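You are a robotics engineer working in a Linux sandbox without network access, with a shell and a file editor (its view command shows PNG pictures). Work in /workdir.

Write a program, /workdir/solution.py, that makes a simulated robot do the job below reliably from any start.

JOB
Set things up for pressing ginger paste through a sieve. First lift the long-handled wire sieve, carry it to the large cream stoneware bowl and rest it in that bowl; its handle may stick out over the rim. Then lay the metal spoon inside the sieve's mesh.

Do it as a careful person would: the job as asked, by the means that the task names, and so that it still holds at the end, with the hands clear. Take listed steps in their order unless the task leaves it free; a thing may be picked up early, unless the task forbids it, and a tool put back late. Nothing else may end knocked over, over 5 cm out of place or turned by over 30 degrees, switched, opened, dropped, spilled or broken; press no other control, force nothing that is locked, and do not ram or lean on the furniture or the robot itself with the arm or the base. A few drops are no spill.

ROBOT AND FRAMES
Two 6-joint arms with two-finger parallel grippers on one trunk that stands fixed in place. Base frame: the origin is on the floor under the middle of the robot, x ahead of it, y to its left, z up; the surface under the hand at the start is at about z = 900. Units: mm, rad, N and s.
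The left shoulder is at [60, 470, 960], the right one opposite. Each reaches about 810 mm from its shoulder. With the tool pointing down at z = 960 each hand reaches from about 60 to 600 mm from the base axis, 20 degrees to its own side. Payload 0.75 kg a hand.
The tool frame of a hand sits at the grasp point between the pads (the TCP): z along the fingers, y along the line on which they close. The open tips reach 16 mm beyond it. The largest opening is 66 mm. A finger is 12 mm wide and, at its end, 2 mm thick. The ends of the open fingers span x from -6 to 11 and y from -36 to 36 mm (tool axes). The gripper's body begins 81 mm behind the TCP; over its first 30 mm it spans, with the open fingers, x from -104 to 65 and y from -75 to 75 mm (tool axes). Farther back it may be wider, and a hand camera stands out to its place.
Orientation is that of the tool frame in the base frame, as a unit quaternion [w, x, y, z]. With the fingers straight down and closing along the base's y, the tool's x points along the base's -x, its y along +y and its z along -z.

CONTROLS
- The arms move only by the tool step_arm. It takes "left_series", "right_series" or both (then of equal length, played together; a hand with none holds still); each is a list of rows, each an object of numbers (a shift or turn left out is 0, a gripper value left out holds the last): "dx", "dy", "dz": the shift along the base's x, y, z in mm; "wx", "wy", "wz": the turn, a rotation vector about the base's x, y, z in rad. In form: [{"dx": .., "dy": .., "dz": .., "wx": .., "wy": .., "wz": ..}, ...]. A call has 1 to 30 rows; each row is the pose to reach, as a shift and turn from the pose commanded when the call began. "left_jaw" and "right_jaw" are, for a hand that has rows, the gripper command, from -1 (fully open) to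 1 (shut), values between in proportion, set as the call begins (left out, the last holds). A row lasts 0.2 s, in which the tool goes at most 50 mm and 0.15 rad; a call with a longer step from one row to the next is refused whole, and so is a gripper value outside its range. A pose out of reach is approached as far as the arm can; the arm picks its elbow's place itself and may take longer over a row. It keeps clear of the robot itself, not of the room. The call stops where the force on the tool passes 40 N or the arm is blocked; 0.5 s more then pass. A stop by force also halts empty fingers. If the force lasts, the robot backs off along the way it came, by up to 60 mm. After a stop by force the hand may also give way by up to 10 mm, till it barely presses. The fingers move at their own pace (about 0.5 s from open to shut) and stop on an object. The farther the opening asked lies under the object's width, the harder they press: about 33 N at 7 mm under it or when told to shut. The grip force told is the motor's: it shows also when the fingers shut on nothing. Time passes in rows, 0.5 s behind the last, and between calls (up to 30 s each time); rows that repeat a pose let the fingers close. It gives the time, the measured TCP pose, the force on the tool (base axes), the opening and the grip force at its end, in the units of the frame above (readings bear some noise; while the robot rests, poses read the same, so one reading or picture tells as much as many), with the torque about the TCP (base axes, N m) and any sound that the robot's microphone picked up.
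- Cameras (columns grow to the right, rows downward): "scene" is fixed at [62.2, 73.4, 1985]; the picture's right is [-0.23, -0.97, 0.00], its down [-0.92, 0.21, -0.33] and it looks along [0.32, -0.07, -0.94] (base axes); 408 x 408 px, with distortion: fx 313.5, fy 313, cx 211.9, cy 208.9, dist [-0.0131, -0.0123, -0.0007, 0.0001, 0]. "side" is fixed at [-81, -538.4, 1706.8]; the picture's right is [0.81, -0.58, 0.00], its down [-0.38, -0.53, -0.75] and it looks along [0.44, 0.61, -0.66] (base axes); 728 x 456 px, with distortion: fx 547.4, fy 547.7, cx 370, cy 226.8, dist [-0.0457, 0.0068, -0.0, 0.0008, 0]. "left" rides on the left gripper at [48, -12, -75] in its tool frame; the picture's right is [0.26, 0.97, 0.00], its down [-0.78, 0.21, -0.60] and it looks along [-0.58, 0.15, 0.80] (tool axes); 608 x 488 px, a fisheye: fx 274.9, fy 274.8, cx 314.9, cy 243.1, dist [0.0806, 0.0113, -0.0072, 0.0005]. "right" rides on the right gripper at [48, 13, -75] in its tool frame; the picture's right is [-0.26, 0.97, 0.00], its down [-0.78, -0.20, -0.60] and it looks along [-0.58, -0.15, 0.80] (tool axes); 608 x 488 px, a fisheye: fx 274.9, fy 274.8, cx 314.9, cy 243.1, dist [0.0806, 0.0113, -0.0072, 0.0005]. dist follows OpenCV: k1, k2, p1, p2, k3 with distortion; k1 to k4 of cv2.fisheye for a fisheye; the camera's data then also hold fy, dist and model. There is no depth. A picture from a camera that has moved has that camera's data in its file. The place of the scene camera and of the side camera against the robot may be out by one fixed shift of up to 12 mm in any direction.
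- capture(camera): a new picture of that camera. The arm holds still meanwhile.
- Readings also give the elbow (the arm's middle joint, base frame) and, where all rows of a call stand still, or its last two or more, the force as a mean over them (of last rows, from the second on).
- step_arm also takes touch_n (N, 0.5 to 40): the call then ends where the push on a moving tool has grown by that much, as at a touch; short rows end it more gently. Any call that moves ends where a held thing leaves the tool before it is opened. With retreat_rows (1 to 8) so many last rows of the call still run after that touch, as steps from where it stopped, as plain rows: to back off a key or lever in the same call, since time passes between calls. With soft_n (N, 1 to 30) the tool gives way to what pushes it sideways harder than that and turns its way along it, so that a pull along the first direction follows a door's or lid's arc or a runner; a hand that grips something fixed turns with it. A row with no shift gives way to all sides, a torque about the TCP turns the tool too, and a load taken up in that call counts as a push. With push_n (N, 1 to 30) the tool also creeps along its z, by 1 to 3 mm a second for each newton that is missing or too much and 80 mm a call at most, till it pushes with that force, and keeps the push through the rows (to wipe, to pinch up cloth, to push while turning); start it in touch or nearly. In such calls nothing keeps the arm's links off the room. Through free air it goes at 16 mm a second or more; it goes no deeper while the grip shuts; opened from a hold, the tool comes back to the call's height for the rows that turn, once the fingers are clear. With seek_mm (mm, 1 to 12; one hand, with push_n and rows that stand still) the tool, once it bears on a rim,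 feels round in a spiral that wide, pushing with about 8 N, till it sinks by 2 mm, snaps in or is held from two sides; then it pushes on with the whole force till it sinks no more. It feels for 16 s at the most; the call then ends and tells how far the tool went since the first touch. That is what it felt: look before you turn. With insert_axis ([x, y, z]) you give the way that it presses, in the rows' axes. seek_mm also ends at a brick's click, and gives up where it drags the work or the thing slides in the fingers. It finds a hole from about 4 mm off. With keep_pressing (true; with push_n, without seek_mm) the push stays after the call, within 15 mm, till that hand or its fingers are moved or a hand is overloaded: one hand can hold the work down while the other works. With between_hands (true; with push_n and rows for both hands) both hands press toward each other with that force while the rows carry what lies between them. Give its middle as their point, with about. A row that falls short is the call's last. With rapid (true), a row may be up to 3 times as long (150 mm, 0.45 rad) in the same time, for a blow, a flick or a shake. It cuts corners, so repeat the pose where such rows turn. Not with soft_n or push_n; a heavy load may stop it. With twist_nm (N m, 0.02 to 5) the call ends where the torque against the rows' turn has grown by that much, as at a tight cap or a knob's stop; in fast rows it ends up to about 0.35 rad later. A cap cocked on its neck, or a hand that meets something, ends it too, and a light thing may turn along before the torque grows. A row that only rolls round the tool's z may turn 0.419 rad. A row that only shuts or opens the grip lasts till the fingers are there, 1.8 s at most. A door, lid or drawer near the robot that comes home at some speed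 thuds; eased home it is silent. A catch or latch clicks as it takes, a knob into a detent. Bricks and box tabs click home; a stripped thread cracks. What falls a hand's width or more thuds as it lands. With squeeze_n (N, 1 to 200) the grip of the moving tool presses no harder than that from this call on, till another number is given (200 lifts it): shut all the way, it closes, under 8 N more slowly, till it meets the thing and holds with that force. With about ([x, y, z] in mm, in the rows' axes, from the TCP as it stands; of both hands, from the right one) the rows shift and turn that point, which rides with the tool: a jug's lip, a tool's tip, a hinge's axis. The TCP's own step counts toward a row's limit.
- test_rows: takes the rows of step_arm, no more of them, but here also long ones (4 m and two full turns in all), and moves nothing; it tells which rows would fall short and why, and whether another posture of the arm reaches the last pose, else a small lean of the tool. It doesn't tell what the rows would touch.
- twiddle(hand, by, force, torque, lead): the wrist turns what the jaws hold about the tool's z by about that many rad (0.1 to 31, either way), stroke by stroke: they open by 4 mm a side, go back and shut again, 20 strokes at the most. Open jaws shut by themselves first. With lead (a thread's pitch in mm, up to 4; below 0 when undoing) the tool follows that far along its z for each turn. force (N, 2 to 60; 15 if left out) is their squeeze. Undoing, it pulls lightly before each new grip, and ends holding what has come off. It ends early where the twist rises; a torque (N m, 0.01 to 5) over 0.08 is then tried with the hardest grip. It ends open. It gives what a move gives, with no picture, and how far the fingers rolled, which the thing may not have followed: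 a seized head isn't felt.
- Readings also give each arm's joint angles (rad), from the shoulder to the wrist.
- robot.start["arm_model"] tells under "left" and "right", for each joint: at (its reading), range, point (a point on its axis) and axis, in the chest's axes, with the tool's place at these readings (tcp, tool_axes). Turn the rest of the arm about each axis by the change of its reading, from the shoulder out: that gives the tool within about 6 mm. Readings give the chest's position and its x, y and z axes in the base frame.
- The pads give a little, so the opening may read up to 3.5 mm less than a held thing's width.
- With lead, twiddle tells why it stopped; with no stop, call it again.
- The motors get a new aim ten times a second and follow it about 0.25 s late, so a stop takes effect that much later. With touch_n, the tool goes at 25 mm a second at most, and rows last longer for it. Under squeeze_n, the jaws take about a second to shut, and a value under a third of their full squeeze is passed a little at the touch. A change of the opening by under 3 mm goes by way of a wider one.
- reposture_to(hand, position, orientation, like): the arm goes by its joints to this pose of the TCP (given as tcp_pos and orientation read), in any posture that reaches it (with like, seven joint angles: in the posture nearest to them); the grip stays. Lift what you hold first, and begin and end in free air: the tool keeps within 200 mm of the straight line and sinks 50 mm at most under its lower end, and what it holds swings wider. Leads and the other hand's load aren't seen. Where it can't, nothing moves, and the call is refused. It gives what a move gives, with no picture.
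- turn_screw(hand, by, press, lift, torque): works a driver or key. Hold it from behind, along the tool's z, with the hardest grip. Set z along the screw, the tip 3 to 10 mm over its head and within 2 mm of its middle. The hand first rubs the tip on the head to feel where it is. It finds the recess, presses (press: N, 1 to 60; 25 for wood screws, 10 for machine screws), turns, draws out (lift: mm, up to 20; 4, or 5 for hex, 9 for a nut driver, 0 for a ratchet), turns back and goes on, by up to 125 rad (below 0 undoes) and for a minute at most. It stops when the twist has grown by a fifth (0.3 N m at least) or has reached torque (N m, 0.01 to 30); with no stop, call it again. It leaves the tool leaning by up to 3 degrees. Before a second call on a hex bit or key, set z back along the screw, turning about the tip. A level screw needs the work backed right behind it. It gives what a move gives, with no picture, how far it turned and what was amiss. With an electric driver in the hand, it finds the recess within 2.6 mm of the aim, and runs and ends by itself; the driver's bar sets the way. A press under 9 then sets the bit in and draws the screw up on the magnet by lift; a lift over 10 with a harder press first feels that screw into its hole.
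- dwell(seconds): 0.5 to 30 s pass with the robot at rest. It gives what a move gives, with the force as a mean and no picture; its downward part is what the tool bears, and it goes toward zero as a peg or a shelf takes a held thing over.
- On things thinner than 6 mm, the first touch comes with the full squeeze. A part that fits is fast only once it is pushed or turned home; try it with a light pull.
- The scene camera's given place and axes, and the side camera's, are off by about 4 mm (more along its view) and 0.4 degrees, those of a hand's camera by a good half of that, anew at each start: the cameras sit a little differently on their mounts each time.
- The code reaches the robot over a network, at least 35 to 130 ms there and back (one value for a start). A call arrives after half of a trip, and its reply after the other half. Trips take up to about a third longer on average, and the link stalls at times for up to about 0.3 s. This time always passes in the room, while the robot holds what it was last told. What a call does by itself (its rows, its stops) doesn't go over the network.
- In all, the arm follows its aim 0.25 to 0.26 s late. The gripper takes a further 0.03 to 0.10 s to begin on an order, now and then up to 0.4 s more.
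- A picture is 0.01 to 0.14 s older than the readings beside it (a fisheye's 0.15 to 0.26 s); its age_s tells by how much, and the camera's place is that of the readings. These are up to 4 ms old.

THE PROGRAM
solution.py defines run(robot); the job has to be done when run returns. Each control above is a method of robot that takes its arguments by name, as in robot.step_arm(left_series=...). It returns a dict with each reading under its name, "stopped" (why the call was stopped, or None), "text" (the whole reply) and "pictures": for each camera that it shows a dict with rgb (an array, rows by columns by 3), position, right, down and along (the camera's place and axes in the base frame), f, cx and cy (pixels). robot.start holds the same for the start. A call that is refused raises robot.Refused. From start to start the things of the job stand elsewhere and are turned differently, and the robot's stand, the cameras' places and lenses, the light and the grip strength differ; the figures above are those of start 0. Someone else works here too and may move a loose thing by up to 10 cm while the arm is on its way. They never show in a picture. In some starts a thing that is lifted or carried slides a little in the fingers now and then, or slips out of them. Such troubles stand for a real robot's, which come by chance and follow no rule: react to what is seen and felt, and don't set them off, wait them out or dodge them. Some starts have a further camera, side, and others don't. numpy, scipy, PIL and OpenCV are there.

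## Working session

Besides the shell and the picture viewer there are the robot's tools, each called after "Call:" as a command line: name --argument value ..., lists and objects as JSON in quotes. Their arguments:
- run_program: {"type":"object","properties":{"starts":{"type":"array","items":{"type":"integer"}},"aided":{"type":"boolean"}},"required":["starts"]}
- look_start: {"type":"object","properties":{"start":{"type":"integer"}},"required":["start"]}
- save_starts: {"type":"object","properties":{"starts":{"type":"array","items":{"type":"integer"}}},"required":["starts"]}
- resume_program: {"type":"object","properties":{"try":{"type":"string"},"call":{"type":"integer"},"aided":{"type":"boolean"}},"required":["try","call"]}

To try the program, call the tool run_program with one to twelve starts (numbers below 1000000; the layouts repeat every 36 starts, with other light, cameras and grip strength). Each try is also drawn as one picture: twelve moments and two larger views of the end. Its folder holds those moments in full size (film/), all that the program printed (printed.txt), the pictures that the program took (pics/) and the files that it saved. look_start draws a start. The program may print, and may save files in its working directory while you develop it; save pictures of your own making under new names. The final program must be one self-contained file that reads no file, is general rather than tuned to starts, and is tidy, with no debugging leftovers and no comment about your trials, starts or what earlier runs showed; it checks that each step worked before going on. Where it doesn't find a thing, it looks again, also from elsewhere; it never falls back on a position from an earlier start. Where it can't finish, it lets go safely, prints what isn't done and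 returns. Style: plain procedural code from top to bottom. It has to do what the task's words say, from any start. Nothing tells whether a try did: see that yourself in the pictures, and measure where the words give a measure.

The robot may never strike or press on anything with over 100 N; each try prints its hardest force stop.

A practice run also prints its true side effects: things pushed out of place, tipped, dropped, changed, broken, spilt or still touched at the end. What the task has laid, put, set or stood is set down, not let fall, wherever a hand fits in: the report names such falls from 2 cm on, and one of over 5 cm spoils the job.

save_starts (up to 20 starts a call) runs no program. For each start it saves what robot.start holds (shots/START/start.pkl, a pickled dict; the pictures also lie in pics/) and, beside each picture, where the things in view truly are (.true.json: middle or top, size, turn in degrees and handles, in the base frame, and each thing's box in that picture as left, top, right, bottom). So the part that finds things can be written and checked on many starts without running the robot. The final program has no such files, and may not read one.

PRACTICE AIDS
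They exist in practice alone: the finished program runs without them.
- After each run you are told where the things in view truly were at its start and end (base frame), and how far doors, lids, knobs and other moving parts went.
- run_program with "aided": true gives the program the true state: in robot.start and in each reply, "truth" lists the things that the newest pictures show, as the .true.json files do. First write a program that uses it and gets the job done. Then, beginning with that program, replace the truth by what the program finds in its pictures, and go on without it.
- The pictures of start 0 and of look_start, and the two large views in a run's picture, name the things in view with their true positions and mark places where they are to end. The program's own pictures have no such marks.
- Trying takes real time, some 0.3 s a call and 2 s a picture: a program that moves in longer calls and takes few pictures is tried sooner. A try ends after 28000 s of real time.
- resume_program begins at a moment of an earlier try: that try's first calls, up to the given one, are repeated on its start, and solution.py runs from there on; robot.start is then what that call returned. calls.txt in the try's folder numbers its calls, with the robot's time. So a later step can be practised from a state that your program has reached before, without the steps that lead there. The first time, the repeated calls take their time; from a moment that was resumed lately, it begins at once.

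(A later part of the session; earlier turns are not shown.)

```bash
cd /workdir && cat src/0_head.py src/1_vision.py
```

```text
"""Rest the wire sieve in the stoneware bowl, then lay the spoon in its mesh.

A pose is [x, y, z, yaw, pitch, roll] in mm and degrees; a positive pitch lifts the +x end.
The frame of a hand sits at the TCP, with z back along the fingers and its camera on the -x side.
"""
import cv2
import numpy as np
from scipy.spatial import cKDTree
from scipy.spatial.transform import Rotation as Rot

COUNTER = 900.0
HANDS = ("right", "left")
SHOULDER = {"right": np.array([60.0, -470.0, 960.0]), "left": np.array([60.0, 470.0, 960.0])}
UPPER_ARM, FOREARM, WRIST, STRETCH = 305.9, 299.9, 199.7, 594.0
TOOL_DOWN = Rot.from_quat([0, 1, 0, 0])
RNG = np.random.default_rng(0)


# Poses and shapes

def turns(poses):
    return Rot.from_euler("ZYX", np.asarray(poses, float)[..., 3:] * [1, -1, 1], degrees=True)


def posed(place, turn):
    return np.concatenate([place, turn.as_euler("ZYX", degrees=True) * [1, -1, 1]], -1)


def chain(outer, inner):
    """The pose inner, given in the frame outer, in the frame that outer is given in."""
    outer, inner = np.asarray(outer, float), np.asarray(inner, float)
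    return posed(outer[..., :3] + turns(outer).apply(inner[..., :3]), turns(outer) * turns(inner))


def invert(pose):
    back = turns(pose).inv()
    return posed(-back.apply(np.asarray(pose, float)[..., :3]), back)


def placed(poses, points):
    """Points of a shape at each of the poses."""
    return points[:, :3] @ turns(poses).as_matrix().swapaxes(-1, -2) + np.asarray(poses)[..., None, :3]


def wrap(degrees):
    return (degrees + 180) % 360 - 180


def apart(a, b):
    return np.linalg.norm(np.asarray(a)[..., :2] - np.asarray(b)[..., :2], axis=-1)


def raised(pose, mm):
    return pose + np.array([0, 0, mm, 0, 0, 0])


def grid(*ranges):
    return np.stack(np.meshgrid(*ranges, indexing="ij"), -1).reshape(-1, len(ranges)).astype(float)


def ring(rx, ry=None, x=0.0, z=0.0, count=72):
    a = np.linspace(0, 2 * np.pi, count + 1)
    return np.c_[x + rx * np.cos(a), (ry or rx) * np.sin(a), np.full(count + 1, z)]


def balls(points, radius):
    return np.c_[points, np.full(len(points), radius)]


# Seeing

def line(corners, step, weight=1.0):
    """Model rows (point, direction, edge weight, texture weight) along a polyline."""
    corners = np.asarray(corners, float)
    along = np.r_[0, np.cumsum(np.linalg.norm(np.diff(corners, axis=0), axis=1))]
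    count = max(2, round(along[-1] / step))
    at = (np.arange(count) + 0.5) * along[-1] / count
    here, ahead = (np.stack([np.interp(s, along, c) for c in corners.T], 1) for s in (at, at + 0.5))
    return np.c_[here, 2 * (ahead - here), np.full(count, weight), np.zeros(count)]


def spots(points, weight):
    """Model rows for places that look busy (positive weight) or calm (negative weight)."""
    return np.c_[np.asarray(points, float), np.tile([1, 0, 0, 0, weight], (len(points), 1))]


def mirrored(half):
    half = np.array(half, float)
    return np.r_[half, half[-2::-1] * [1, -1, 1]]


def project(cam, points):
    """Pixel columns and rows of points in the base frame."""
    axes = np.array([cam["right"], cam["down"], cam["along"]], np.float32)
    local = (np.asarray(points, np.float32) - np.asarray(cam["position"], np.float32)) @ axes.T
    x, y, z = local[..., 0], local[..., 1], local[..., 2]
    k = [float(v) for v in cam["dist"]]
    if cam["model"] == "fisheye":
        r = np.hypot(x, y) + 1e-6
        t = np.minimum(np.arctan2(r, z), 1.7)
        s = t * t
        gain = t * (1 + s * (k[0] + s * (k[1] + s * (k[2] + s * k[3])))) / r
    else:
        z = np.maximum(z, 1.0)
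        s = np.minimum((x * x + y * y) / (z * z), 1.5)
        gain = (1 + s * (k[0] + s * k[1])) / z
    return cam["f"] * x * gain + cam["cx"], cam["fy"] * y * gain + cam["cy"]


def past_fingers(cam, pose, width):
    """Mask of the part of a hand camera's picture that shows the room."""
    rows, columns = np.indices(cam["rgb"].shape[:2]) - np.array([cam["cy"], cam["cx"]])[:, None, None]
    mask = ((np.hypot(columns, rows) < 1.2 * cam["f"]) & (rows < 0.55 * cam["f"])).astype(np.uint8)
    for side in (-1, 1):
        finger = np.r_[grid([-7, 7], [0, 3], [-17]), grid([-15, 10], [0, 24], [20]), grid([-30, 20], [0, 60], [60])]
        outline = project(cam, placed(pose, (finger + [0, width / 2, 0]) * [1, side, 1]))
        cv2.fillConvexPoly(mask, cv2.convexHull(np.stack(outline, 1).astype(np.int32)), 0)
    return cv2.erode(mask, np.ones((11, 11)))


def edge_field(rgb, mask):
    """Per pixel: two channels for the direction of a crisp edge, and one for how busy it is there."""
    rgb = cv2.GaussianBlur(rgb.astype(np.float32), (0, 0), 0.7)
    rgb = rgb - cv2.GaussianBlur(rgb, (0, 0), 2.5)
    gx = cv2.Sobel(rgb, cv2.CV_32F, 1, 0, scale=1 / 8)
    gy = cv2.Sobel(rgb, cv2.CV_32F, 0, 1, scale=1 / 8)
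    xx, yy, xy = (gx * gx).mean(2), (gy * gy).mean(2), (gx * gy).mean(2)
    grain = max(4.0, 9 * np.percentile((xx + yy)[mask > 0], 40))
    field = np.dstack([yy - xx, -2 * xy, xx + yy]) / (xx + yy + grain)[..., None]
    return (field * mask[..., None]).astype(np.float32)


def scores(cam, field, model, poses):
    """How well the model matches the picture at each pose."""
    out = []
    for part in np.array_split(poses, 1 + len(poses) * len(model) // 200000):
        turn = turns(part).as_matrix().astype(np.float32).transpose(0, 2, 1)
        points = model[:, :3].astype(np.float32) @ turn + part[:, None, :3].astype(np.float32)
        u, v = project(cam, points)
        du, dv = project(cam, points + model[:, 3:6].astype(np.float32) @ turn)
        du, dv = du - u, dv - v
        seen = cv2.remap(field, u, v, cv2.INTER_LINEAR)
        along = (seen[..., 0] * (du * du - dv * dv) + seen[..., 1] * 2 * du * dv) / (du * du + dv * dv + 1e-9)
        out.append(along @ model[:, 6] + seen[..., 2] @ model[:, 7])
    return np.concatenate(out) / np.maximum(model[:, 6:], 0).sum()


def blurred(cam, place, mm):
    sigma = mm * cam["f"] / np.linalg.norm(np.asarray(cam["position"]) - place[:3])
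    return cv2.GaussianBlur(cam["field"], (0, 0), max(0.6, sigma))


def refine(cam, model, pose, spread, blurs, trust=None):
    """The best matching pose near the given one, and its score; trust is a pose and its likely errors."""
    mean, spread = np.array(pose, float), np.array(spread, float)
    cov = np.diag(spread ** 2)
    for mm in blurs:
        field = blurred(cam, mean, mm)
        cov = cov + np.diag((0.08 * mm * spread) ** 2)
        for _ in range(6):
            poses = RNG.multivariate_normal(mean, cov, 250)
            value = scores(cam, field, model, poses)
            if trust is not None:
                value = value / max(value.max(), 0.01) - 0.01 * (((poses - trust[0]) / trust[1]) ** 2).sum(1)
            best = poses[np.argsort(-value)[:25]]
            cov = 0.3 * cov + 0.7 * (best - mean).T @ (best - mean) / len(best)
            mean = best.mean(0)
    return mean, scores(cam, field, model, mean[None])[0]


def peaks(poses, values, count, spacing):
    found = []
    for i in np.argsort(-values)[:3000]:
        if len(found) < count and all(apart(poses[i], other) > spacing for other in found):
            found.append(poses[i])
    return found
```

```bash
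cd /workdir && cat src/2_plan.py src/3_move.py
```

```text
# Planning

BOWL_WALL = np.vstack([ring(r, z=z) for r, z in ((128, 0), (121, 0), (121, -25), (113, -50), (101, -75), (83, -100))])
HAND_BODY = np.r_[balls(grid([0], [-50, -25, 0, 25, 50], [103]), 29), balls(grid([-12, 12], [-30, 30], [62]), 17),
                  balls(grid([0], [-24, 24], [32]), 13), balls(grid([-55], [-12, 12], [82]), 13),
                  balls([(-38, 0, 102)], 14), balls(grid([52, 80], [0], [108]), 28),
                  balls(grid([5], [0], [135, 157, 179, 200]), 26)]
FOREARM_RADII = np.array([22, 22, 22, 22, 22, 22, 24, 34, 42, 42])
FINGERTIPS = balls(grid([0], [-22, 22], [-9, 8]), 7)
SIEVE_FRAME = np.r_[ring(88, count=36), grid(np.arange(100, 239, 11.5), [-11, 11], [0]), grid([-104], [-12, 12], [0])]
SIEVE_SOLID = np.r_[balls(SIEVE_FRAME[::2], 4), balls(np.r_[ring(45, z=-35, count=8), [(0, 0, -50)]], 30)]
SPOON_SOLID = np.r_[balls(grid(np.arange(-90, 31, 20), [0], [7]), 6), balls(grid([50, 76], [0], [10]), 18)]


def arm_joints(hand, poses):
    """Wrist, elbow, the wrist's distance from the shoulder and its bend in degrees."""
    back = turns(poses).apply([0, 0, 1])
    wrist = poses[:, :3] + WRIST * back
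    span = np.linalg.norm(wrist - SHOULDER[hand], axis=1, keepdims=True)
    out = (wrist - SHOULDER[hand]) / span
    up = ([0, 0, 1] - out * out[:, 2:]) / np.sqrt(1 - out[:, 2:] ** 2)
    along = np.minimum((span ** 2 + UPPER_ARM ** 2 - FOREARM ** 2) / (2 * span), UPPER_ARM)
    elbow = SHOULDER[hand] + along * out + np.sqrt(UPPER_ARM ** 2 - along ** 2) * up
    bend = np.degrees(np.arccos(np.clip(((elbow - wrist) * back).sum(1) / FOREARM, -1, 1)))
    return wrist, elbow, span[:, 0], bend


def bearing(hand, poses):
    return np.degrees(np.arctan2(poses[..., 1] - SHOULDER[hand][1], poses[..., 0] - SHOULDER[hand][0]))


def reachable(hand, poses):
    _, _, span, bend = arm_joints(hand, poses)
    twist = np.abs(wrap(poses[:, 3] - bearing(hand, poses)))
    return (span < STRETCH + 1) & (span > 280) & (bend > 17) & (bend < 121) & (twist < 135)


def drawn_in(hand, poses):
    """The poses, moved toward the shoulder where the arm is too short for them."""
    wrist = arm_joints(hand, poses)[0] - SHOULDER[hand]
    allowed = np.sqrt(np.maximum(STRETCH ** 2 - wrist[:, 2:] ** 2, 1))
    excess = np.maximum(1 - allowed / np.linalg.norm(wrist[:, :2], axis=1, keepdims=True), 0)
    return poses - np.c_[wrist[:, :2] * excess, np.zeros((len(poses), 4))]


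def gap(tree, centres, radii):
    return (np.minimum(tree.query(centres, distance_upper_bound=80)[0], 80) - radii).min(-1)


def clearance(hand, poses, tree):
    """The least room in mm round hand and forearm at each pose; far below zero if out of reach."""
    room = np.full(len(poses), -200.0)
    ok = reachable(hand, poses)
    if ok.any():
        wrist, elbow, _, _ = arm_joints(hand, poses[ok])
        forearm = wrist[:, None] + np.linspace(0.1, 1, 10)[:, None] * (elbow - wrist)[:, None]
        body = placed(poses[ok], HAND_BODY)
        floor = (body[..., 2] - HAND_BODY[:, 3]).min(1) - COUNTER
        room[ok] = np.min([gap(tree, body, HAND_BODY[:, 3]), gap(tree, forearm, FOREARM_RADII), floor], axis=0)
    return room


def crowding(room):
    return np.exp(np.minimum((15 - room) / 7, 20))


def between(hand, start, goal, count):
    """Poses from start to goal, swinging round the shoulder."""
    ends = np.array([start, goal], float)
    angle = bearing(hand, ends)
    polar = np.c_[angle, apart(ends, SHOULDER[hand]), ends[:, 2], wrap(ends[:, 3] - angle), ends[:, 4:]]
    a, r, z, twist, pitch, roll = np.linspace(*polar, count + 1)[1:].T
    x, y = SHOULDER[hand][0] + r * np.cos(np.radians(a)), SHOULDER[hand][1] + r * np.sin(np.radians(a))
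    return drawn_in(hand, np.c_[x, y, z, a + twist, pitch, roll])


def route(hand, start, goal, tree, load=None):
    """Corners of the roomiest way up, across and down, and the least room along it."""
    best = None
    for height in np.arange(max(start[2], goal[2]), max(start[2], goal[2], 1190) + 1, 20):
        corners = [start, raised(start, height - start[2]), raised(goal, height - goal[2]), goal]
        corners[1:] = drawn_in(hand, np.array(corners[1:]))
        poses = np.vstack([between(hand, a, b, n) for a, b, n in zip(corners, corners[1:], (6, 30, 6))])
        room = np.minimum(clearance(hand, poses, tree), gap(tree, placed(poses, FINGERTIPS), FINGERTIPS[:, 3]))
        if load is not None:
            room = np.minimum(room, gap(tree, placed(poses, load), load[:, 3]))
        cost = crowding(room - 10).sum() + height / 40
        if best is None or cost < best[0]:
            best = cost, corners[1:], room.min()
    return best[1:]


def stance_cost(hand, poses, tree):
    """Low where the hand has room and the arm some reach to spare."""
    spare = STRETCH - arm_joints(hand, poses)[2]
    twist = wrap(poses[:, 3] - bearing(hand, poses))
    return crowding(clearance(hand, poses, tree)) + crowding(spare + 8) / 2 + (twist / 130) ** 4


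def grips_of(name):
    """Poses of a hand in the frame of the thing that it holds, and how much each is disliked."""
    if name == "sieve":
        grips = np.r_[grid([116], [0], [0], [180], np.arange(-20, 39, 3), [0]),
                      grid([122], [0], [0], [0], np.arange(0, 49, 6), [0])]
        return grips, (grips[:, 3] == 0) + (grips[:, 4] / 50) ** 2
    grips = grid([-70, -50, -30, -10, 10, 22, 60], [0], [16], [0, 180], np.r_[-8:33:8, 36:51:4], [0])
    return grips, ((grips[:, 0] + 30) / 55) ** 2 + (grips[:, 4] / 50) ** 2


def rests_of(job, name):
    """Poses in which the thing lies at its goal, and how much each is disliked."""
    if name == "sieve":
        yaw, pitch = grid(np.arange(-180, 180, 5), [12, 15.5, 19]).T
        rests = chain(np.c_[np.tile(job["bowl"][:3], (len(yaw), 1)), yaw, 0 * yaw, 0 * yaw], [123, 0, 6, 0, 0, 0])
        rests[:, 4] = pitch
        return chain(rests, [-116, 0, 0, 0, 0, 0]), ((pitch - 17) / 4) ** 2
    side, slope = grid(np.arange(-180, 180, 10), [12, 20, 28, 36]).T
    on_rim = np.c_[86 * np.cos(np.radians(side)), 86 * np.sin(np.radians(side)), 0 * side, side + 180, -slope, 0 * side]
    rests = chain(job["sieve"], chain(on_rim, np.c_[96 - 1.75 * slope, np.zeros((len(side), 5))]))
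    rests[:, 5] = 0
    room = gap(cKDTree(placed(job["bowl"], BOWL_WALL)), placed(rests, SPOON_SOLID), SPOON_SOLID[:, 3])
    return rests, ((slope - 28) / 14) ** 2 + (side / 130) ** 2 + crowding(room + 16)


def on_counter(name, x, y, yaw):
    z, pitch = (80, -6.3) if name == "sieve" else (0, 0)
    return np.stack(np.broadcast_arrays(x, y, COUNTER + z, yaw, pitch, 0), -1).astype(float)


def surroundings(job, *names):
    """A search tree of the clutter, the bowl and the named things."""
    shapes = {"sieve": SIEVE_FRAME, "spoon": SPOON_SOLID}
    parts = [placed(job[name], shapes[name]) for name in names]
    return cKDTree(np.vstack([job["clutter"], placed(job["bowl"], BOWL_WALL), *parts]))


def pair_costs(hand, things, grips, tree):
    """The stance cost of each grip (columns) on each pose of a thing (rows)."""
    poses = chain(np.repeat(things, len(grips), 0), np.tile(grips, (len(things), 1)))
    return stance_cost(hand, poses, tree).reshape(len(things), len(grips))


def spare_places(job, name, count):
    """Random clear poses on the counter, among the places where the three things first stood."""
    x, y = (RNG.dirichlet([0.6] * len(job["ground"]), count) @ job["ground"]).T
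    places = on_counter(name, x, y, RNG.uniform(-180, 180, count))
    solid = SIEVE_SOLID if name == "sieve" else SPOON_SOLID
    tree = surroundings(job, "spoon" if name == "sieve" else "sieve")
    places = places[gap(tree, placed(places, solid), solid[:, 3]) > 22]
    if name == "spoon":
        ends = placed(places, solid)[:, [0, -1], 0]
        places = places[ends.min(1) > job["ground"][:, 0].min() - 35]
    return places


def plan_move(job, name):
    """The best way on: hand, its pose on the lying thing, and where to regrip (None: straight to the goal)."""
    tree = surroundings(job, "sieve") if name == "spoon" else surroundings(job)
    grips, dislike = grips_of(name)
    rests, rest_cost = rests_of(job, name)
    skews = np.arange(-40, 41, 10) if name == "spoon" else np.zeros(1)
    picks, finish, options = {}, {}, []
    for hand in HANDS:
        tried = np.repeat(grips, len(skews), 0)
        tried[:, 3] += np.tile(skews, len(grips))
        cost = pair_costs(hand, job[name][None], tried, tree).reshape(len(grips), -1) + (skews / 22) ** 2
        picks[hand] = cost.min(1) + dislike, tried.reshape(len(grips), -1, 6)[np.arange(len(grips)), cost.argmin(1)]
        finish[hand] = (pair_costs(hand, rests, grips, tree) + rest_cost[:, None]).min(0)
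        total = picks[hand][0] + finish[hand]
        options.append((total.min(), hand, picks[hand][1][total.argmin()], None))
    if min(option[0] for option in options) > 4:
        places = spare_places(job, name, 900)
        onward = np.full(len(places), np.inf)
        for hand in HANDS:
            good = np.argsort(finish[hand] + dislike)[:24]
            cost = pair_costs(hand, places, grips[good], tree) + (finish[hand] + dislike)[good]
            onward = np.minimum(onward, cost.min(1))
        order = np.argsort(onward)[:60]
        for hand in HANDS:
            good = np.argsort(picks[hand][0])[:40]
            total = pair_costs(hand, places[order], grips[good], tree) + picks[hand][0][good] + onward[order, None] + 2
            place, grip = np.unravel_index(total.argmin(), total.shape)
            options.append((total.min(), hand, picks[hand][1][good[grip]], places[order[place]]))
    return min(options, key=lambda option: option[0])


def plan_rest(job, name, hand, grip):
    """The cost and the pose of the best way to lay the held thing at its goal."""
    tree = surroundings(job, "sieve") if name == "spoon" else surroundings(job)
    rests, rest_cost = rests_of(job, name)
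    cost = stance_cost(hand, chain(rests, grip), tree) + rest_cost
    return cost.min(), rests[cost.argmin()]


# Moving

def hand_pose(job, hand):
    w, x, y, z = job["reading"][hand + "_orientation"]
    return posed(job["reading"][hand + "_tcp_pos"], Rot.from_quat([x, y, z, w]) * TOOL_DOWN)


def play(job, hand, poses, **options):
    """One call that takes the hand through the poses; False if it was stopped."""
    start = hand_pose(job, hand)
    shifts = np.c_[poses[:, :3] - start[:3], (turns(poses) * turns(start).inv()).as_rotvec()]
    rows = [dict(zip(("dx", "dy", "dz", "wx", "wy", "wz"), row.tolist())) for row in shifts]
    job["reading"] = job["robot"].step_arm(**{hand + "_series": rows}, **options)
    return not job["reading"]["stopped"]


def glide(job, hand, goal, step=30, **options):
    """Move to the goal at about step mm a row; False if the move was stopped."""
    for _ in range(3):
        start = hand_pose(job, hand)
        trace = np.vstack([start, between(hand, start, goal, 20)])
        length = np.linalg.norm(np.diff(trace[:, :3], axis=0), axis=1).max()
        angle = (turns(trace[1:]) * turns(trace[:-1]).inv()).magnitude().max()
        count = int(20 * max(length, 300 * angle) / step) + 1
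        poses = between(hand, start, goal, count)[:29]
        if not play(job, hand, np.vstack([poses, poses[-1]]), **options):
            return False
        if count <= 29:
            break
    return True


def settle(job, hand, goal, step=15, within=2.5):
    """Move to the goal and take up what the soft joints leave over."""
    for _ in range(3):
        if not glide(job, hand, goal, step):
            return False
        if np.linalg.norm(hand_pose(job, hand)[:3] - drawn_in(hand, goal[None])[0, :3]) < within:
            break
    return True


def set_jaws(job, hand, width, squeeze=200, rows=5):
    poses = np.tile(hand_pose(job, hand), (rows, 1))
    return play(job, hand, poses, squeeze_n=squeeze, **{hand + "_jaw": 1 - width / 33})
```

```bash
cd /workdir && cat vision.py dl.py lib0.py sheet.py t_plan.py t_plan2.py t_col.py t_scene.py
```

```text
import cv2
import numpy as np
from scipy.spatial.transform import Rotation as Rot

COUNTER = 900.0
RNG = np.random.default_rng(0)


def project(cam, points):
    """Pixel columns and rows of points in the base frame."""
    axes = np.array([cam["right"], cam["down"], cam["along"]], np.float32)
    local = (np.asarray(points, np.float32) - np.asarray(cam["position"], np.float32)) @ axes.T
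    x, y, z = local[..., 0], local[..., 1], local[..., 2]
    k = [float(v) for v in cam["dist"]]
    if cam["model"] == "fisheye":
        r = np.hypot(x, y) + 1e-6
        t = np.arctan2(r, z)
        s = t * t
        gain = t * (1 + s * (k[0] + s * (k[1] + s * (k[2] + s * k[3])))) / r
    else:
        z = np.maximum(z, 1.0)
        s = np.minimum((x * x + y * y) / (z * z), 1.5)
        gain = (1 + s * (k[0] + s * k[1])) / z
    return cam["f"] * x * gain + cam["cx"], cam["fy"] * y * gain + cam["cy"]


def edge_field(cam, usable=None):
    rgb = cv2.GaussianBlur(cam["rgb"].astype(np.float32), (0, 0), 0.7)
    rgb = rgb - cv2.GaussianBlur(rgb, (0, 0), 2.5)
    gx = cv2.Sobel(rgb, cv2.CV_32F, 1, 0, scale=1 / 8)
    gy = cv2.Sobel(rgb, cv2.CV_32F, 0, 1, scale=1 / 8)
    xx, yy, xy = (gx * gx).mean(2), (gy * gy).mean(2), (gx * gy).mean(2)
    floor = max(2.0 ** 2, 9 * np.percentile(xx + yy, 40))
    field = np.dstack([yy - xx, -2 * xy, xx + yy]) / (xx + yy + floor)[..., None]
    if usable is not None:
        field *= usable[..., None]
    field[[0, -1]] = 0
    field[:, [0, -1]] = 0
    return field.astype(np.float32)


def line(corners, step, weight=1.0):
    corners = np.asarray(corners, float)
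    along = np.r_[0, np.cumsum(np.linalg.norm(np.diff(corners, axis=0), axis=1))]
    count = max(2, round(along[-1] / step))
    at = (np.arange(count) + 0.5) * along[-1] / count
    here, ahead = (np.stack([np.interp(s, along, c) for c in corners.T], 1) for s in (at, at + 0.5))
    return np.c_[here, 2 * (ahead - here), np.full(count, weight), np.zeros(count)]


def spots(points, weight):
    points = np.asarray(points, float)
    return np.c_[points, np.tile([1, 0, 0, 0, weight], (len(points), 1))]


def ring(rx, ry=None, x=0.0, z=0.0, count=72):
    a = np.linspace(0, 2 * np.pi, count + 1)
    return np.c_[x + rx * np.cos(a), (ry or rx) * np.sin(a), np.full(count + 1, z)]


def turns(poses):
    return Rot.from_euler("ZYX", np.atleast_2d(poses)[:, 3:] * [1, -1, 1], degrees=True)


def scores(cam, field, model, poses):
    out = []
    for part in np.array_split(poses, 1 + len(poses) * len(model) // 200000):
        R = turns(part).as_matrix().astype(np.float32).transpose(0, 2, 1)
        points = model[:, :3].astype(np.float32) @ R + part[:, None, :3].astype(np.float32)
        u, v = project(cam, points)
        du, dv = project(cam, points + model[:, 3:6].astype(np.float32) @ R)
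        du, dv = du - u, dv - v
        seen = cv2.remap(field, u, v, cv2.INTER_LINEAR)
        along = (seen[..., 0] * (du * du - dv * dv) + seen[..., 1] * 2 * du * dv) / (du * du + dv * dv + 1e-9)
        out.append(along @ model[:, 6] + seen[..., 2] @ model[:, 7])
    return np.concatenate(out) / np.maximum(model[:, 6:], 0).sum()


def blurred(cam, field, place, mm):
    sigma = mm * cam["f"] / np.linalg.norm(np.asarray(cam["position"]) - place[:3])
    return cv2.GaussianBlur(field, (0, 0), max(0.6, sigma))


def refine(cam, field, model, pose, spread, prior=None, blurs=(4, 2, 1)):
    mean, spread = np.array(pose, float), np.array(spread, float)
    cov = np.diag(spread ** 2)
    for mm in blurs:
        soft = blurred(cam, field, mean, mm)
        cov = cov + np.diag((0.08 * mm * spread) ** 2)
        for _ in range(6):
            poses = RNG.multivariate_normal(mean, cov, 250)
            value = scores(cam, soft, model, poses)
            if prior is not None:
                value = value / value.max() - 0.01 * (((poses - prior[0]) / prior[1]) ** 2).sum(1)
            best = poses[np.argsort(-value)[:25]]
            cov = 0.3 * cov + 0.7 * (best - mean).T @ (best - mean) / len(best)
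            mean = best.mean(0)
    return mean, scores(cam, soft, model, mean[None])[0]


def grid(*ranges):
    return np.stack(np.meshgrid(*ranges, indexing="ij"), -1).reshape(-1, len(ranges)).astype(float)


def mirrored(half):
    half = np.array(half, float)
    return np.r_[half, half[-2::-1] * [1, -1, 1]]


def peaks(poses, values, count, apart):
    found = []
    for i in np.argsort(-values)[:3000]:
        if all(np.linalg.norm(poses[i, :2] - p[:2]) > apart for p in found):
            found.append(poses[i])
            if len(found) == count:
                break
    return found


BOWL_RIM = line(ring(127.0), 10)
SIEVE_RIM = line(ring(88.0, z=-1), 8)
SIEVE_MESH = spots(np.r_[ring(68, z=-25, count=13)[1:], ring(42, z=-55, count=9)[1:]], 1.0)
SIEVE_WIRE = line(mirrored([(86, 20, 0), (120, 9.3, 0), (226, 12.2, 0), (234, 9, 0), (238, 0, 0)]), 4.5)
SIEVE_HOOK = line(mirrored([(-88, 16, 0), (-100, 16, 0), (-106, 10, 0), (-106, 0, 0)]), 8)
SIEVE = np.r_[SIEVE_RIM, SIEVE_WIRE, SIEVE_HOOK]
SPOON_HEAD = np.r_[line(ring(30, 18.5, 63, 10), 7),
                   spots(np.r_[ring(20, 11, 63, 6, 9)[1:], [(56, 0, 2), (70, 0, 2)]], 1.0)]
SPOON_STEM = np.r_[line([(-92, 5, 4), (-75, 5.5, 5), (28, 3, 12)], 6), line([(-92, -5, 4), (-75, -5.5, 5), (28, -3, 12)], 6)]
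SPOON_CLEAR = spots(np.r_[ring(44, 32, 63, 0, 14)[[0, 1, 2, 3, 4, 5, 9, 10, 11, 12, 13]],
                          grid(np.arange(-90, 21, 18), [-17, 17], [0]), [(-108, 0, 0), (-118, 0, 0)]], -1.5)
SPOON = np.r_[SPOON_HEAD, SPOON_STEM, SPOON_CLEAR]
XS, YS = (150, 850), (-600, 600)


def on_counter(step, z):
    return grid(np.arange(*XS, step), np.arange(*YS, step), [COUNTER + z], [0], [0], [0])


def find_bowl(cam, field):
    poses = on_counter(6, 125)
    value = scores(cam, blurred(cam, field, poses.mean(0), 3), BOWL_RIM[::2], poses)
    fits = [refine(cam, field, BOWL_RIM, p, [4, 4, 0, 0, 0, 0], blurs=(2,)) for p in peaks(poses, value, 3, 30)]
    return sorted(fits, key=lambda f: -f[1])


def find_sieve(cam, field):
    poses = on_counter(6, 82)
    soft = blurred(cam, field, poses.mean(0), 3)
    value = scores(cam, soft, np.r_[SIEVE_RIM[::2], SIEVE_MESH[::2]], poses)
    fits = []
    for p in peaks(poses, value, 5, 25):
        near = np.r_[grid([-6, 0, 6], [-6, 0, 6], [-2], np.arange(-180, 180, 2.5), [-6.3], [0]),
                     grid([-6, 0, 6], [-6, 0, 6], [5], np.arange(-180, 180, 2.5), [-21], [0])] + p
        best = near[scores(cam, soft, SIEVE[::2], near).argmax()]
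        fits.append(refine(cam, field, np.r_[SIEVE, SIEVE_MESH], best, [4, 4, 0, 2, 0, 0], blurs=(2, 1)))
    return sorted(fits, key=lambda f: -f[1])


def find_spoon(cam, field):
    heads = on_counter(5, 0)
    soft = blurred(cam, field, heads.mean(0), 3)
    blob = np.r_[spots(np.r_[ring(14, z=8, count=8)[1:], [(0, 0, 5)]], 1.0), spots(ring(42, count=12)[1:], -0.6)]
    fits = []
    for p in peaks(heads, scores(cam, soft, blob, heads), 25, 25):
        near = grid(np.arange(-12, 13, 4), np.arange(-12, 13, 4), [0], np.arange(-180, 180, 4), [0], [0]) + p
        near[:, :2] -= 63 * np.c_[np.cos(np.radians(near[:, 3])), np.sin(np.radians(near[:, 3]))]
        value = scores(cam, soft, SPOON[::2], near)
        fits.append((near[value.argmax()], value.max()))
    fits = sorted(fits, key=lambda f: -f[1])[:4]
    fits = [refine(cam, field, SPOON, p, [4, 4, 0, 3, 0, 0], blurs=(2, 1)) for p, _ in fits]
    return sorted(fits, key=lambda f: -f[1])
import sys,time,re,json,glob,os
exec(''.join(open(f'/workdir/src/{n}.py').read() for n in('0_head','1_vision','2_plan')))
from lib0 import load,tile,save,loadpic
np.set_printoptions(suppress=True,precision=1,linewidth=190)
MOUNT={'right':([48,13,-75],[-0.26,0.97,0],[-0.58,-0.15,0.80]),'left':([48,-12,-75],[0.26,0.97,0],[-0.58,0.15,0.80])}
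def cam_hand(c,hand):
    p,r,a=[np.array(v,float) for v in MOUNT[hand]]
    R=Rot.align_vectors([c['right'],c['along']],[r,a])[0]
    return posed(c['position']-R.apply(p),R*TOOL_DOWN)
def prep(c,hand=None,width=40):
    if hand: c['mask']=past_fingers(c,cam_hand(c,hand),width)
    else: c['mask']=np.ones(c['rgb'].shape[:2],np.uint8)
    c['mask'][[0,-1]]=0;c['mask'][:,[0,-1]]=0
    c['field']=edge_field(c['rgb'],c['mask']);return c
def draw(c,items,sc=1,mask=True):
    im=c['rgb'].copy()
    if mask and 'mask' in c: im[(cv2.dilate(c['mask'],np.ones((3,3)))-c['mask'])>0]=(0,160,255)
    im=cv2.resize(im,None,fx=sc,fy=sc,interpolation=cv2.INTER_CUBIC if sc>1 else cv2.INTER_AREA).copy()
    for model,pose in items:
        if pose is None: continue
        u,v=project(c,placed(pose,model))
        for a,b,w in zip(u,v,model[:,6]+model[:,7] if model.shape[1]>6 else np.ones(len(u))): cv2.circle(im,(int((a+.5)*sc),int((b+.5)*sc)),1,(0,255,0) if w>0 else (255,0,0),-1)
    return im
def label(im,t):
    cv2.putText(im,t,(4,16),0,0.5,(0,0,0),3);cv2.putText(im,t,(4,16),0,0.5,(255,255,0),1);return im
import pickle, json, numpy as np, cv2, glob, os
def load(s):
    d=pickle.load(open(f'shots/{s}/start.pkl','rb'))
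    tr={}
    for f in glob.glob(f'shots/{s}/pics/*.true.json'):
        for t in json.load(open(f))['things']:
            tr.setdefault(t['name'],t)
    return d,tr
from scipy.spatial.transform import Rotation as Rot
def axes(c): return np.array([c['right'],c['down'],c['along']],float)
def project(c,P):
    P=np.asarray(P,float)
    q=(P-c['position'])@axes(c).T
    x,y,z=q[...,0],q[...,1],q[...,2]
    k=c['dist']
    if c['model']=='fisheye':
        r=np.hypot(x,y)+1e-9; t=np.arctan2(r,z); t2=t*t
        s=t*(1+t2*(k[0]+t2*(k[1]+t2*(k[2]+t2*k[3]))))/r
        u,v=x*s,y*s
    else:
        x=x/z;y=y/z;r2=x*x+y*y
        s=1+r2*(k[0]+r2*(k[1]+r2*k[4]))
        u=x*s+2*k[2]*x*y+k[3]*(r2+2*x*x); v=y*s+k[2]*(r2+2*y*y)+2*k[3]*x*y
    return np.stack([c['f']*u+c['cx'],c['fy']*v+c['cy']],-1)
def ray(c,uv):
    uv=np.asarray(uv,float); sh=uv.shape[:-1]; p=uv.reshape(-1,1,2)
    K=np.array([[c['f'],0,c['cx']],[0,c['fy'],c['cy']],[0,0,1]])
    k=np.array(c['dist'],float)
    if c['model']=='fisheye':
        x=(p[:,0,0]-c['cx'])/c['f'];y=(p[:,0,1]-c['cy'])/c['fy'];r=np.hypot(x,y)+1e-9;t=r.copy()
        for i in range(20):
            t2=t*t;t=r/(1+t2*(k[0]+t2*(k[1]+t2*(k[2]+t2*k[3]))))
        d=np.stack([x/r*np.sin(t),y/r*np.sin(t),np.cos(t)],-1)
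    else:
        n=cv2.undistortPoints(p,K,k)[:,0]; d=np.c_[n,np.ones(len(n))]; d/=np.linalg.norm(d,axis=1)[:,None]
    return (d@axes(c)).reshape(*sh,3)
def warp(c,P,im=None):
    uv=project(c,P).astype(np.float32)
    return cv2.remap(c['rgb'] if im is None else im,uv[...,0],uv[...,1],cv2.INTER_CUBIC)
def tile(ims,n):
    h=max(i.shape[0] for i in ims);w=max(i.shape[1] for i in ims)
    ims=[cv2.copyMakeBorder(i if i.ndim==3 else cv2.cvtColor(i,cv2.COLOR_GRAY2BGR),0,h-i.shape[0],0,w-i.shape[1],cv2.BORDER_CONSTANT) for i in ims]
    while len(ims)%n: ims.append(np.zeros_like(ims[0]))
    return np.vstack([np.hstack(ims[i:i+n]) for i in range(0,len(ims),n)])
def save(name,im): cv2.imwrite('v/'+name+'.png',im[:,:,::-1] if im.ndim==3 else im)
def loadpic(path):
    c=json.load(open(path[:-4]+'.json'))
    for k in ('position','right','down','along','dist'): c[k]=np.array(c[k],float)
    c['rgb']=cv2.imread(path)[:,:,::-1].copy()
    return c
import sys
from lib0 import *
run,cam,n=sys.argv[1],sys.argv[2],int(sys.argv[3]); sc=float(sys.argv[4]) if len(sys.argv)>4 else 1
sel=sys.argv[5] if len(sys.argv)>5 else ':'
fs=sorted(f for c in cam.split(',') for f in glob.glob(f'runs/{run}*/pics/*_{c}.png'))
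fs=eval(f'fs[{sel}]') if ':' in sel else [fs[int(i)] for i in sel.split(',')]
ims=[]
for f in fs:
    im=cv2.resize(cv2.imread(f)[:,:,::-1],None,fx=sc,fy=sc,interpolation=cv2.INTER_AREA).copy()
    cv2.putText(im,os.path.basename(f)[:-4],(5,18),0,0.55,(255,255,0),2); ims.append(im)
save('a',tile(ims,n))
import sys,time
exec(open('src/0_head.py').read()+open('src/2_plan.py').read())
from lib0 import load
np.set_printoptions(suppress=True,precision=0,linewidth=190)
def cyl(x,y,r,top): return np.vstack([ring(q,z=z,count=max(6,int(q/1.5)))+[x,y,0] for z in np.arange(top,899,-12) for q in ([r] if z<top else np.arange(r,0,-12))])
def clutter(s):
    d,tr=load(s);m=np.array(tr['batter tub']['centre'][:2])-[73,-305] if 'batter tub' in tr else np.array(tr['yellow citrus reamer']['centre'][:2])-[174,-107]
    P=[cyl(73,-305,92,1108),cyl(73,-215,20,1108),cyl(174,-107,62,1030),cyl(174,-107,25,1055),cyl(110,-68,15,1020),cyl(294,-23,37,1028),cyl(328,40,32,1060),cyl(328,40,18,1100),cyl(269,-156,45,994),
       grid(np.arange(190,431,12),np.arange(310,441,12),[940,965]),grid(np.arange(370,480,12),np.arange(-110,50,12),np.arange(900,1101,25))]
    return np.vstack(P)+[*m,0],tr
def things(tr):
    b=np.r_[tr['stoneware mixing bowl']['centre'][:2],1025,0,0,0]
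    y=tr['sieve']['yaw'];m=np.array(tr['sieve']['centre'][:2])-63*np.array([np.cos(np.radians(y)),np.sin(np.radians(y))])
    return b,np.r_[m,980,y,-6.3,0],np.r_[tr['spoon']['centre'][:2],900,tr['spoon']['yaw'],0,0]
if __name__=='__main__':
  for s in range(36):
    C,tr=clutter(s);b,sv,sp=things(tr)
    tree=cKDTree(np.vstack([C,placed(b,BOWL_WALL)]))
    out='%2d'%s
    for hand in HANDS:
        G=grid([118],[0],[0],[0,180],np.arange(-20,52,4),[0])
        r=clearance(hand,chain(sv,G),tree)
        out+=' | '+hand[0]+' sieve '+''.join(' %d:[%d,%d]'%(f,G[(r>12)&(G[:,3]==f),4].min(),G[(r>12)&(G[:,3]==f),4].max()) for f in(0,180) if ((r>12)&(G[:,3]==f)).any())
    print(out)
    for hand in HANDS:
        G=grid([-80,-60,-40,-20,0,15],[0],[15],np.r_[np.arange(-30,31,10),180+np.arange(-30,31,10)],np.arange(-8,49,4),[0])
        r=clearance(hand,chain(sp,G),tree);i=np.argmax(np.minimum(r,30)-abs(wrap(2*G[:,3]))*.05)
        print('      spoon',hand,'n',(r>12).sum(),'fwd',((r>12)&(G[:,3]<90)).sum(),'best %.0f'%r[i],G[i])
from t_plan import *
from multiprocessing import Pool
def one(s):
    C,tr=clutter(s);b,sv,sp=things(tr);t0=time.time()
    job=dict(clutter=C,bowl=b,sieve=sv,spoon=sp);out=['%2d D=%.0f'%(s,apart(b,SHOULDER['right']))]
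    job['ground']=np.array([chain(sv,[-60,0,0,0,0,0])[:2],chain(sv,[150,0,0,0,0,0])[:2],b[:2],sp[:2]])
    for name in('sieve','spoon'):
        for k in range(3):
            c,hand,g,via=plan_move(job,name)
            tree=surroundings(job,'sieve') if name=='spoon' else surroundings(job)
            room=clearance(hand,chain(job[name],g)[None],tree)[0]
            G=g.copy();G[3]=np.round(G[3]/180)*180
            if via is None:
                _,rest=plan_rest(job,name,hand,G);h=chain(rest,G)
                out.append('   %s %.1f %s s%.0f y%.0f t%.0f room %.0f -> rest %s hand %s room %.0f'%(name,c,hand,g[0],g[3],g[4],room,(chain(invert(job['sieve']),rest) if name=='spoon' else rest)[3:5],h[2:],clearance(hand,h[None],tree)[0]))
                job[name]=rest
                if name=='sieve': job[name][2]=995.5;job[name][4]=15.4
                break
            out.append('   %s %.1f %s s%.0f y%.0f t%.0f room %.0f -> VIA %s'%(name,c,hand,g[0],g[3],g[4],room,via[[0,1,3]]));job[name]=via
    out[0]+=' %.1fs'%(time.time()-t0)
    return '\n'.join(out)
for l in Pool(2).map(one,eval(sys.argv[1])): print(l)
from dl import *
def origin(tr): return np.array(tr['batter tub']['centre'][:2])-[73,-305] if 'batter tub' in tr else np.array(tr['yellow citrus reamer']['centre'][:2])-[174,-107]
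if __name__=='__main__':
  ims=[];ims2=[]
  for s in range(36):
    d,tr=load(s);c=d['pictures']['scene'];m=origin(tr)
    X,Y=np.meshgrid(np.arange(450,-130,-2.6),np.arange(470,-430,-2.6),indexing='ij')
    u,v=project(c,np.dstack([X+m[0],Y+m[1],X*0+1020]))
    ims.append(label(cv2.remap(c['rgb'],u,v,cv2.INTER_LINEAR),str(s)))
  save('a',tile(ims,5))
from lib0 import *
import vision as V, time, sys
from multiprocessing import Pool
np.set_printoptions(suppress=True,precision=0,linewidth=170)
cv2.setNumThreads(1)
camn=sys.argv[1]
def wrap(a): return (a+180)%360-180
def rep(fits,t,yaw):
    p,s=fits[0];e=p[:2]-t[:2]
    o=[f[1] for f in fits if np.linalg.norm(f[0][:2]-t[:2])>30]
    ye=wrap(p[3]-yaw) if yaw is not None else 0
    return '%s[%4.0f %4.0f %4.0f] %.2f/%.2f'%('!!' if np.linalg.norm(e)>30 or abs(ye)>10 else '  ',*e,ye,s,max(o+[0]))
def one(s):
    d,tr=load(s);c=d['pictures'][camn];t0=time.time();f=V.edge_field(c)
    m=np.array(tr['sieve']['centre']);y=np.radians(tr['sieve']['yaw']);m[:2]-=63*np.array([np.cos(y),np.sin(y)])
    fs=V.find_sieve(c,f)
    return '%3d'%s+rep(V.find_bowl(c,f),np.array(tr['stoneware mixing bowl']['centre']),None)+rep(fs,m,tr['sieve']['yaw'])+' %3.0f'%fs[0][0][4]+rep(V.find_spoon(c,f),np.array(tr['spoon']['centre']),tr['spoon']['yaw'])+' %.1fs'%(time.time()-t0)
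S=eval(sys.argv[2])
for l in Pool(2).map(one,S): print(l)
```

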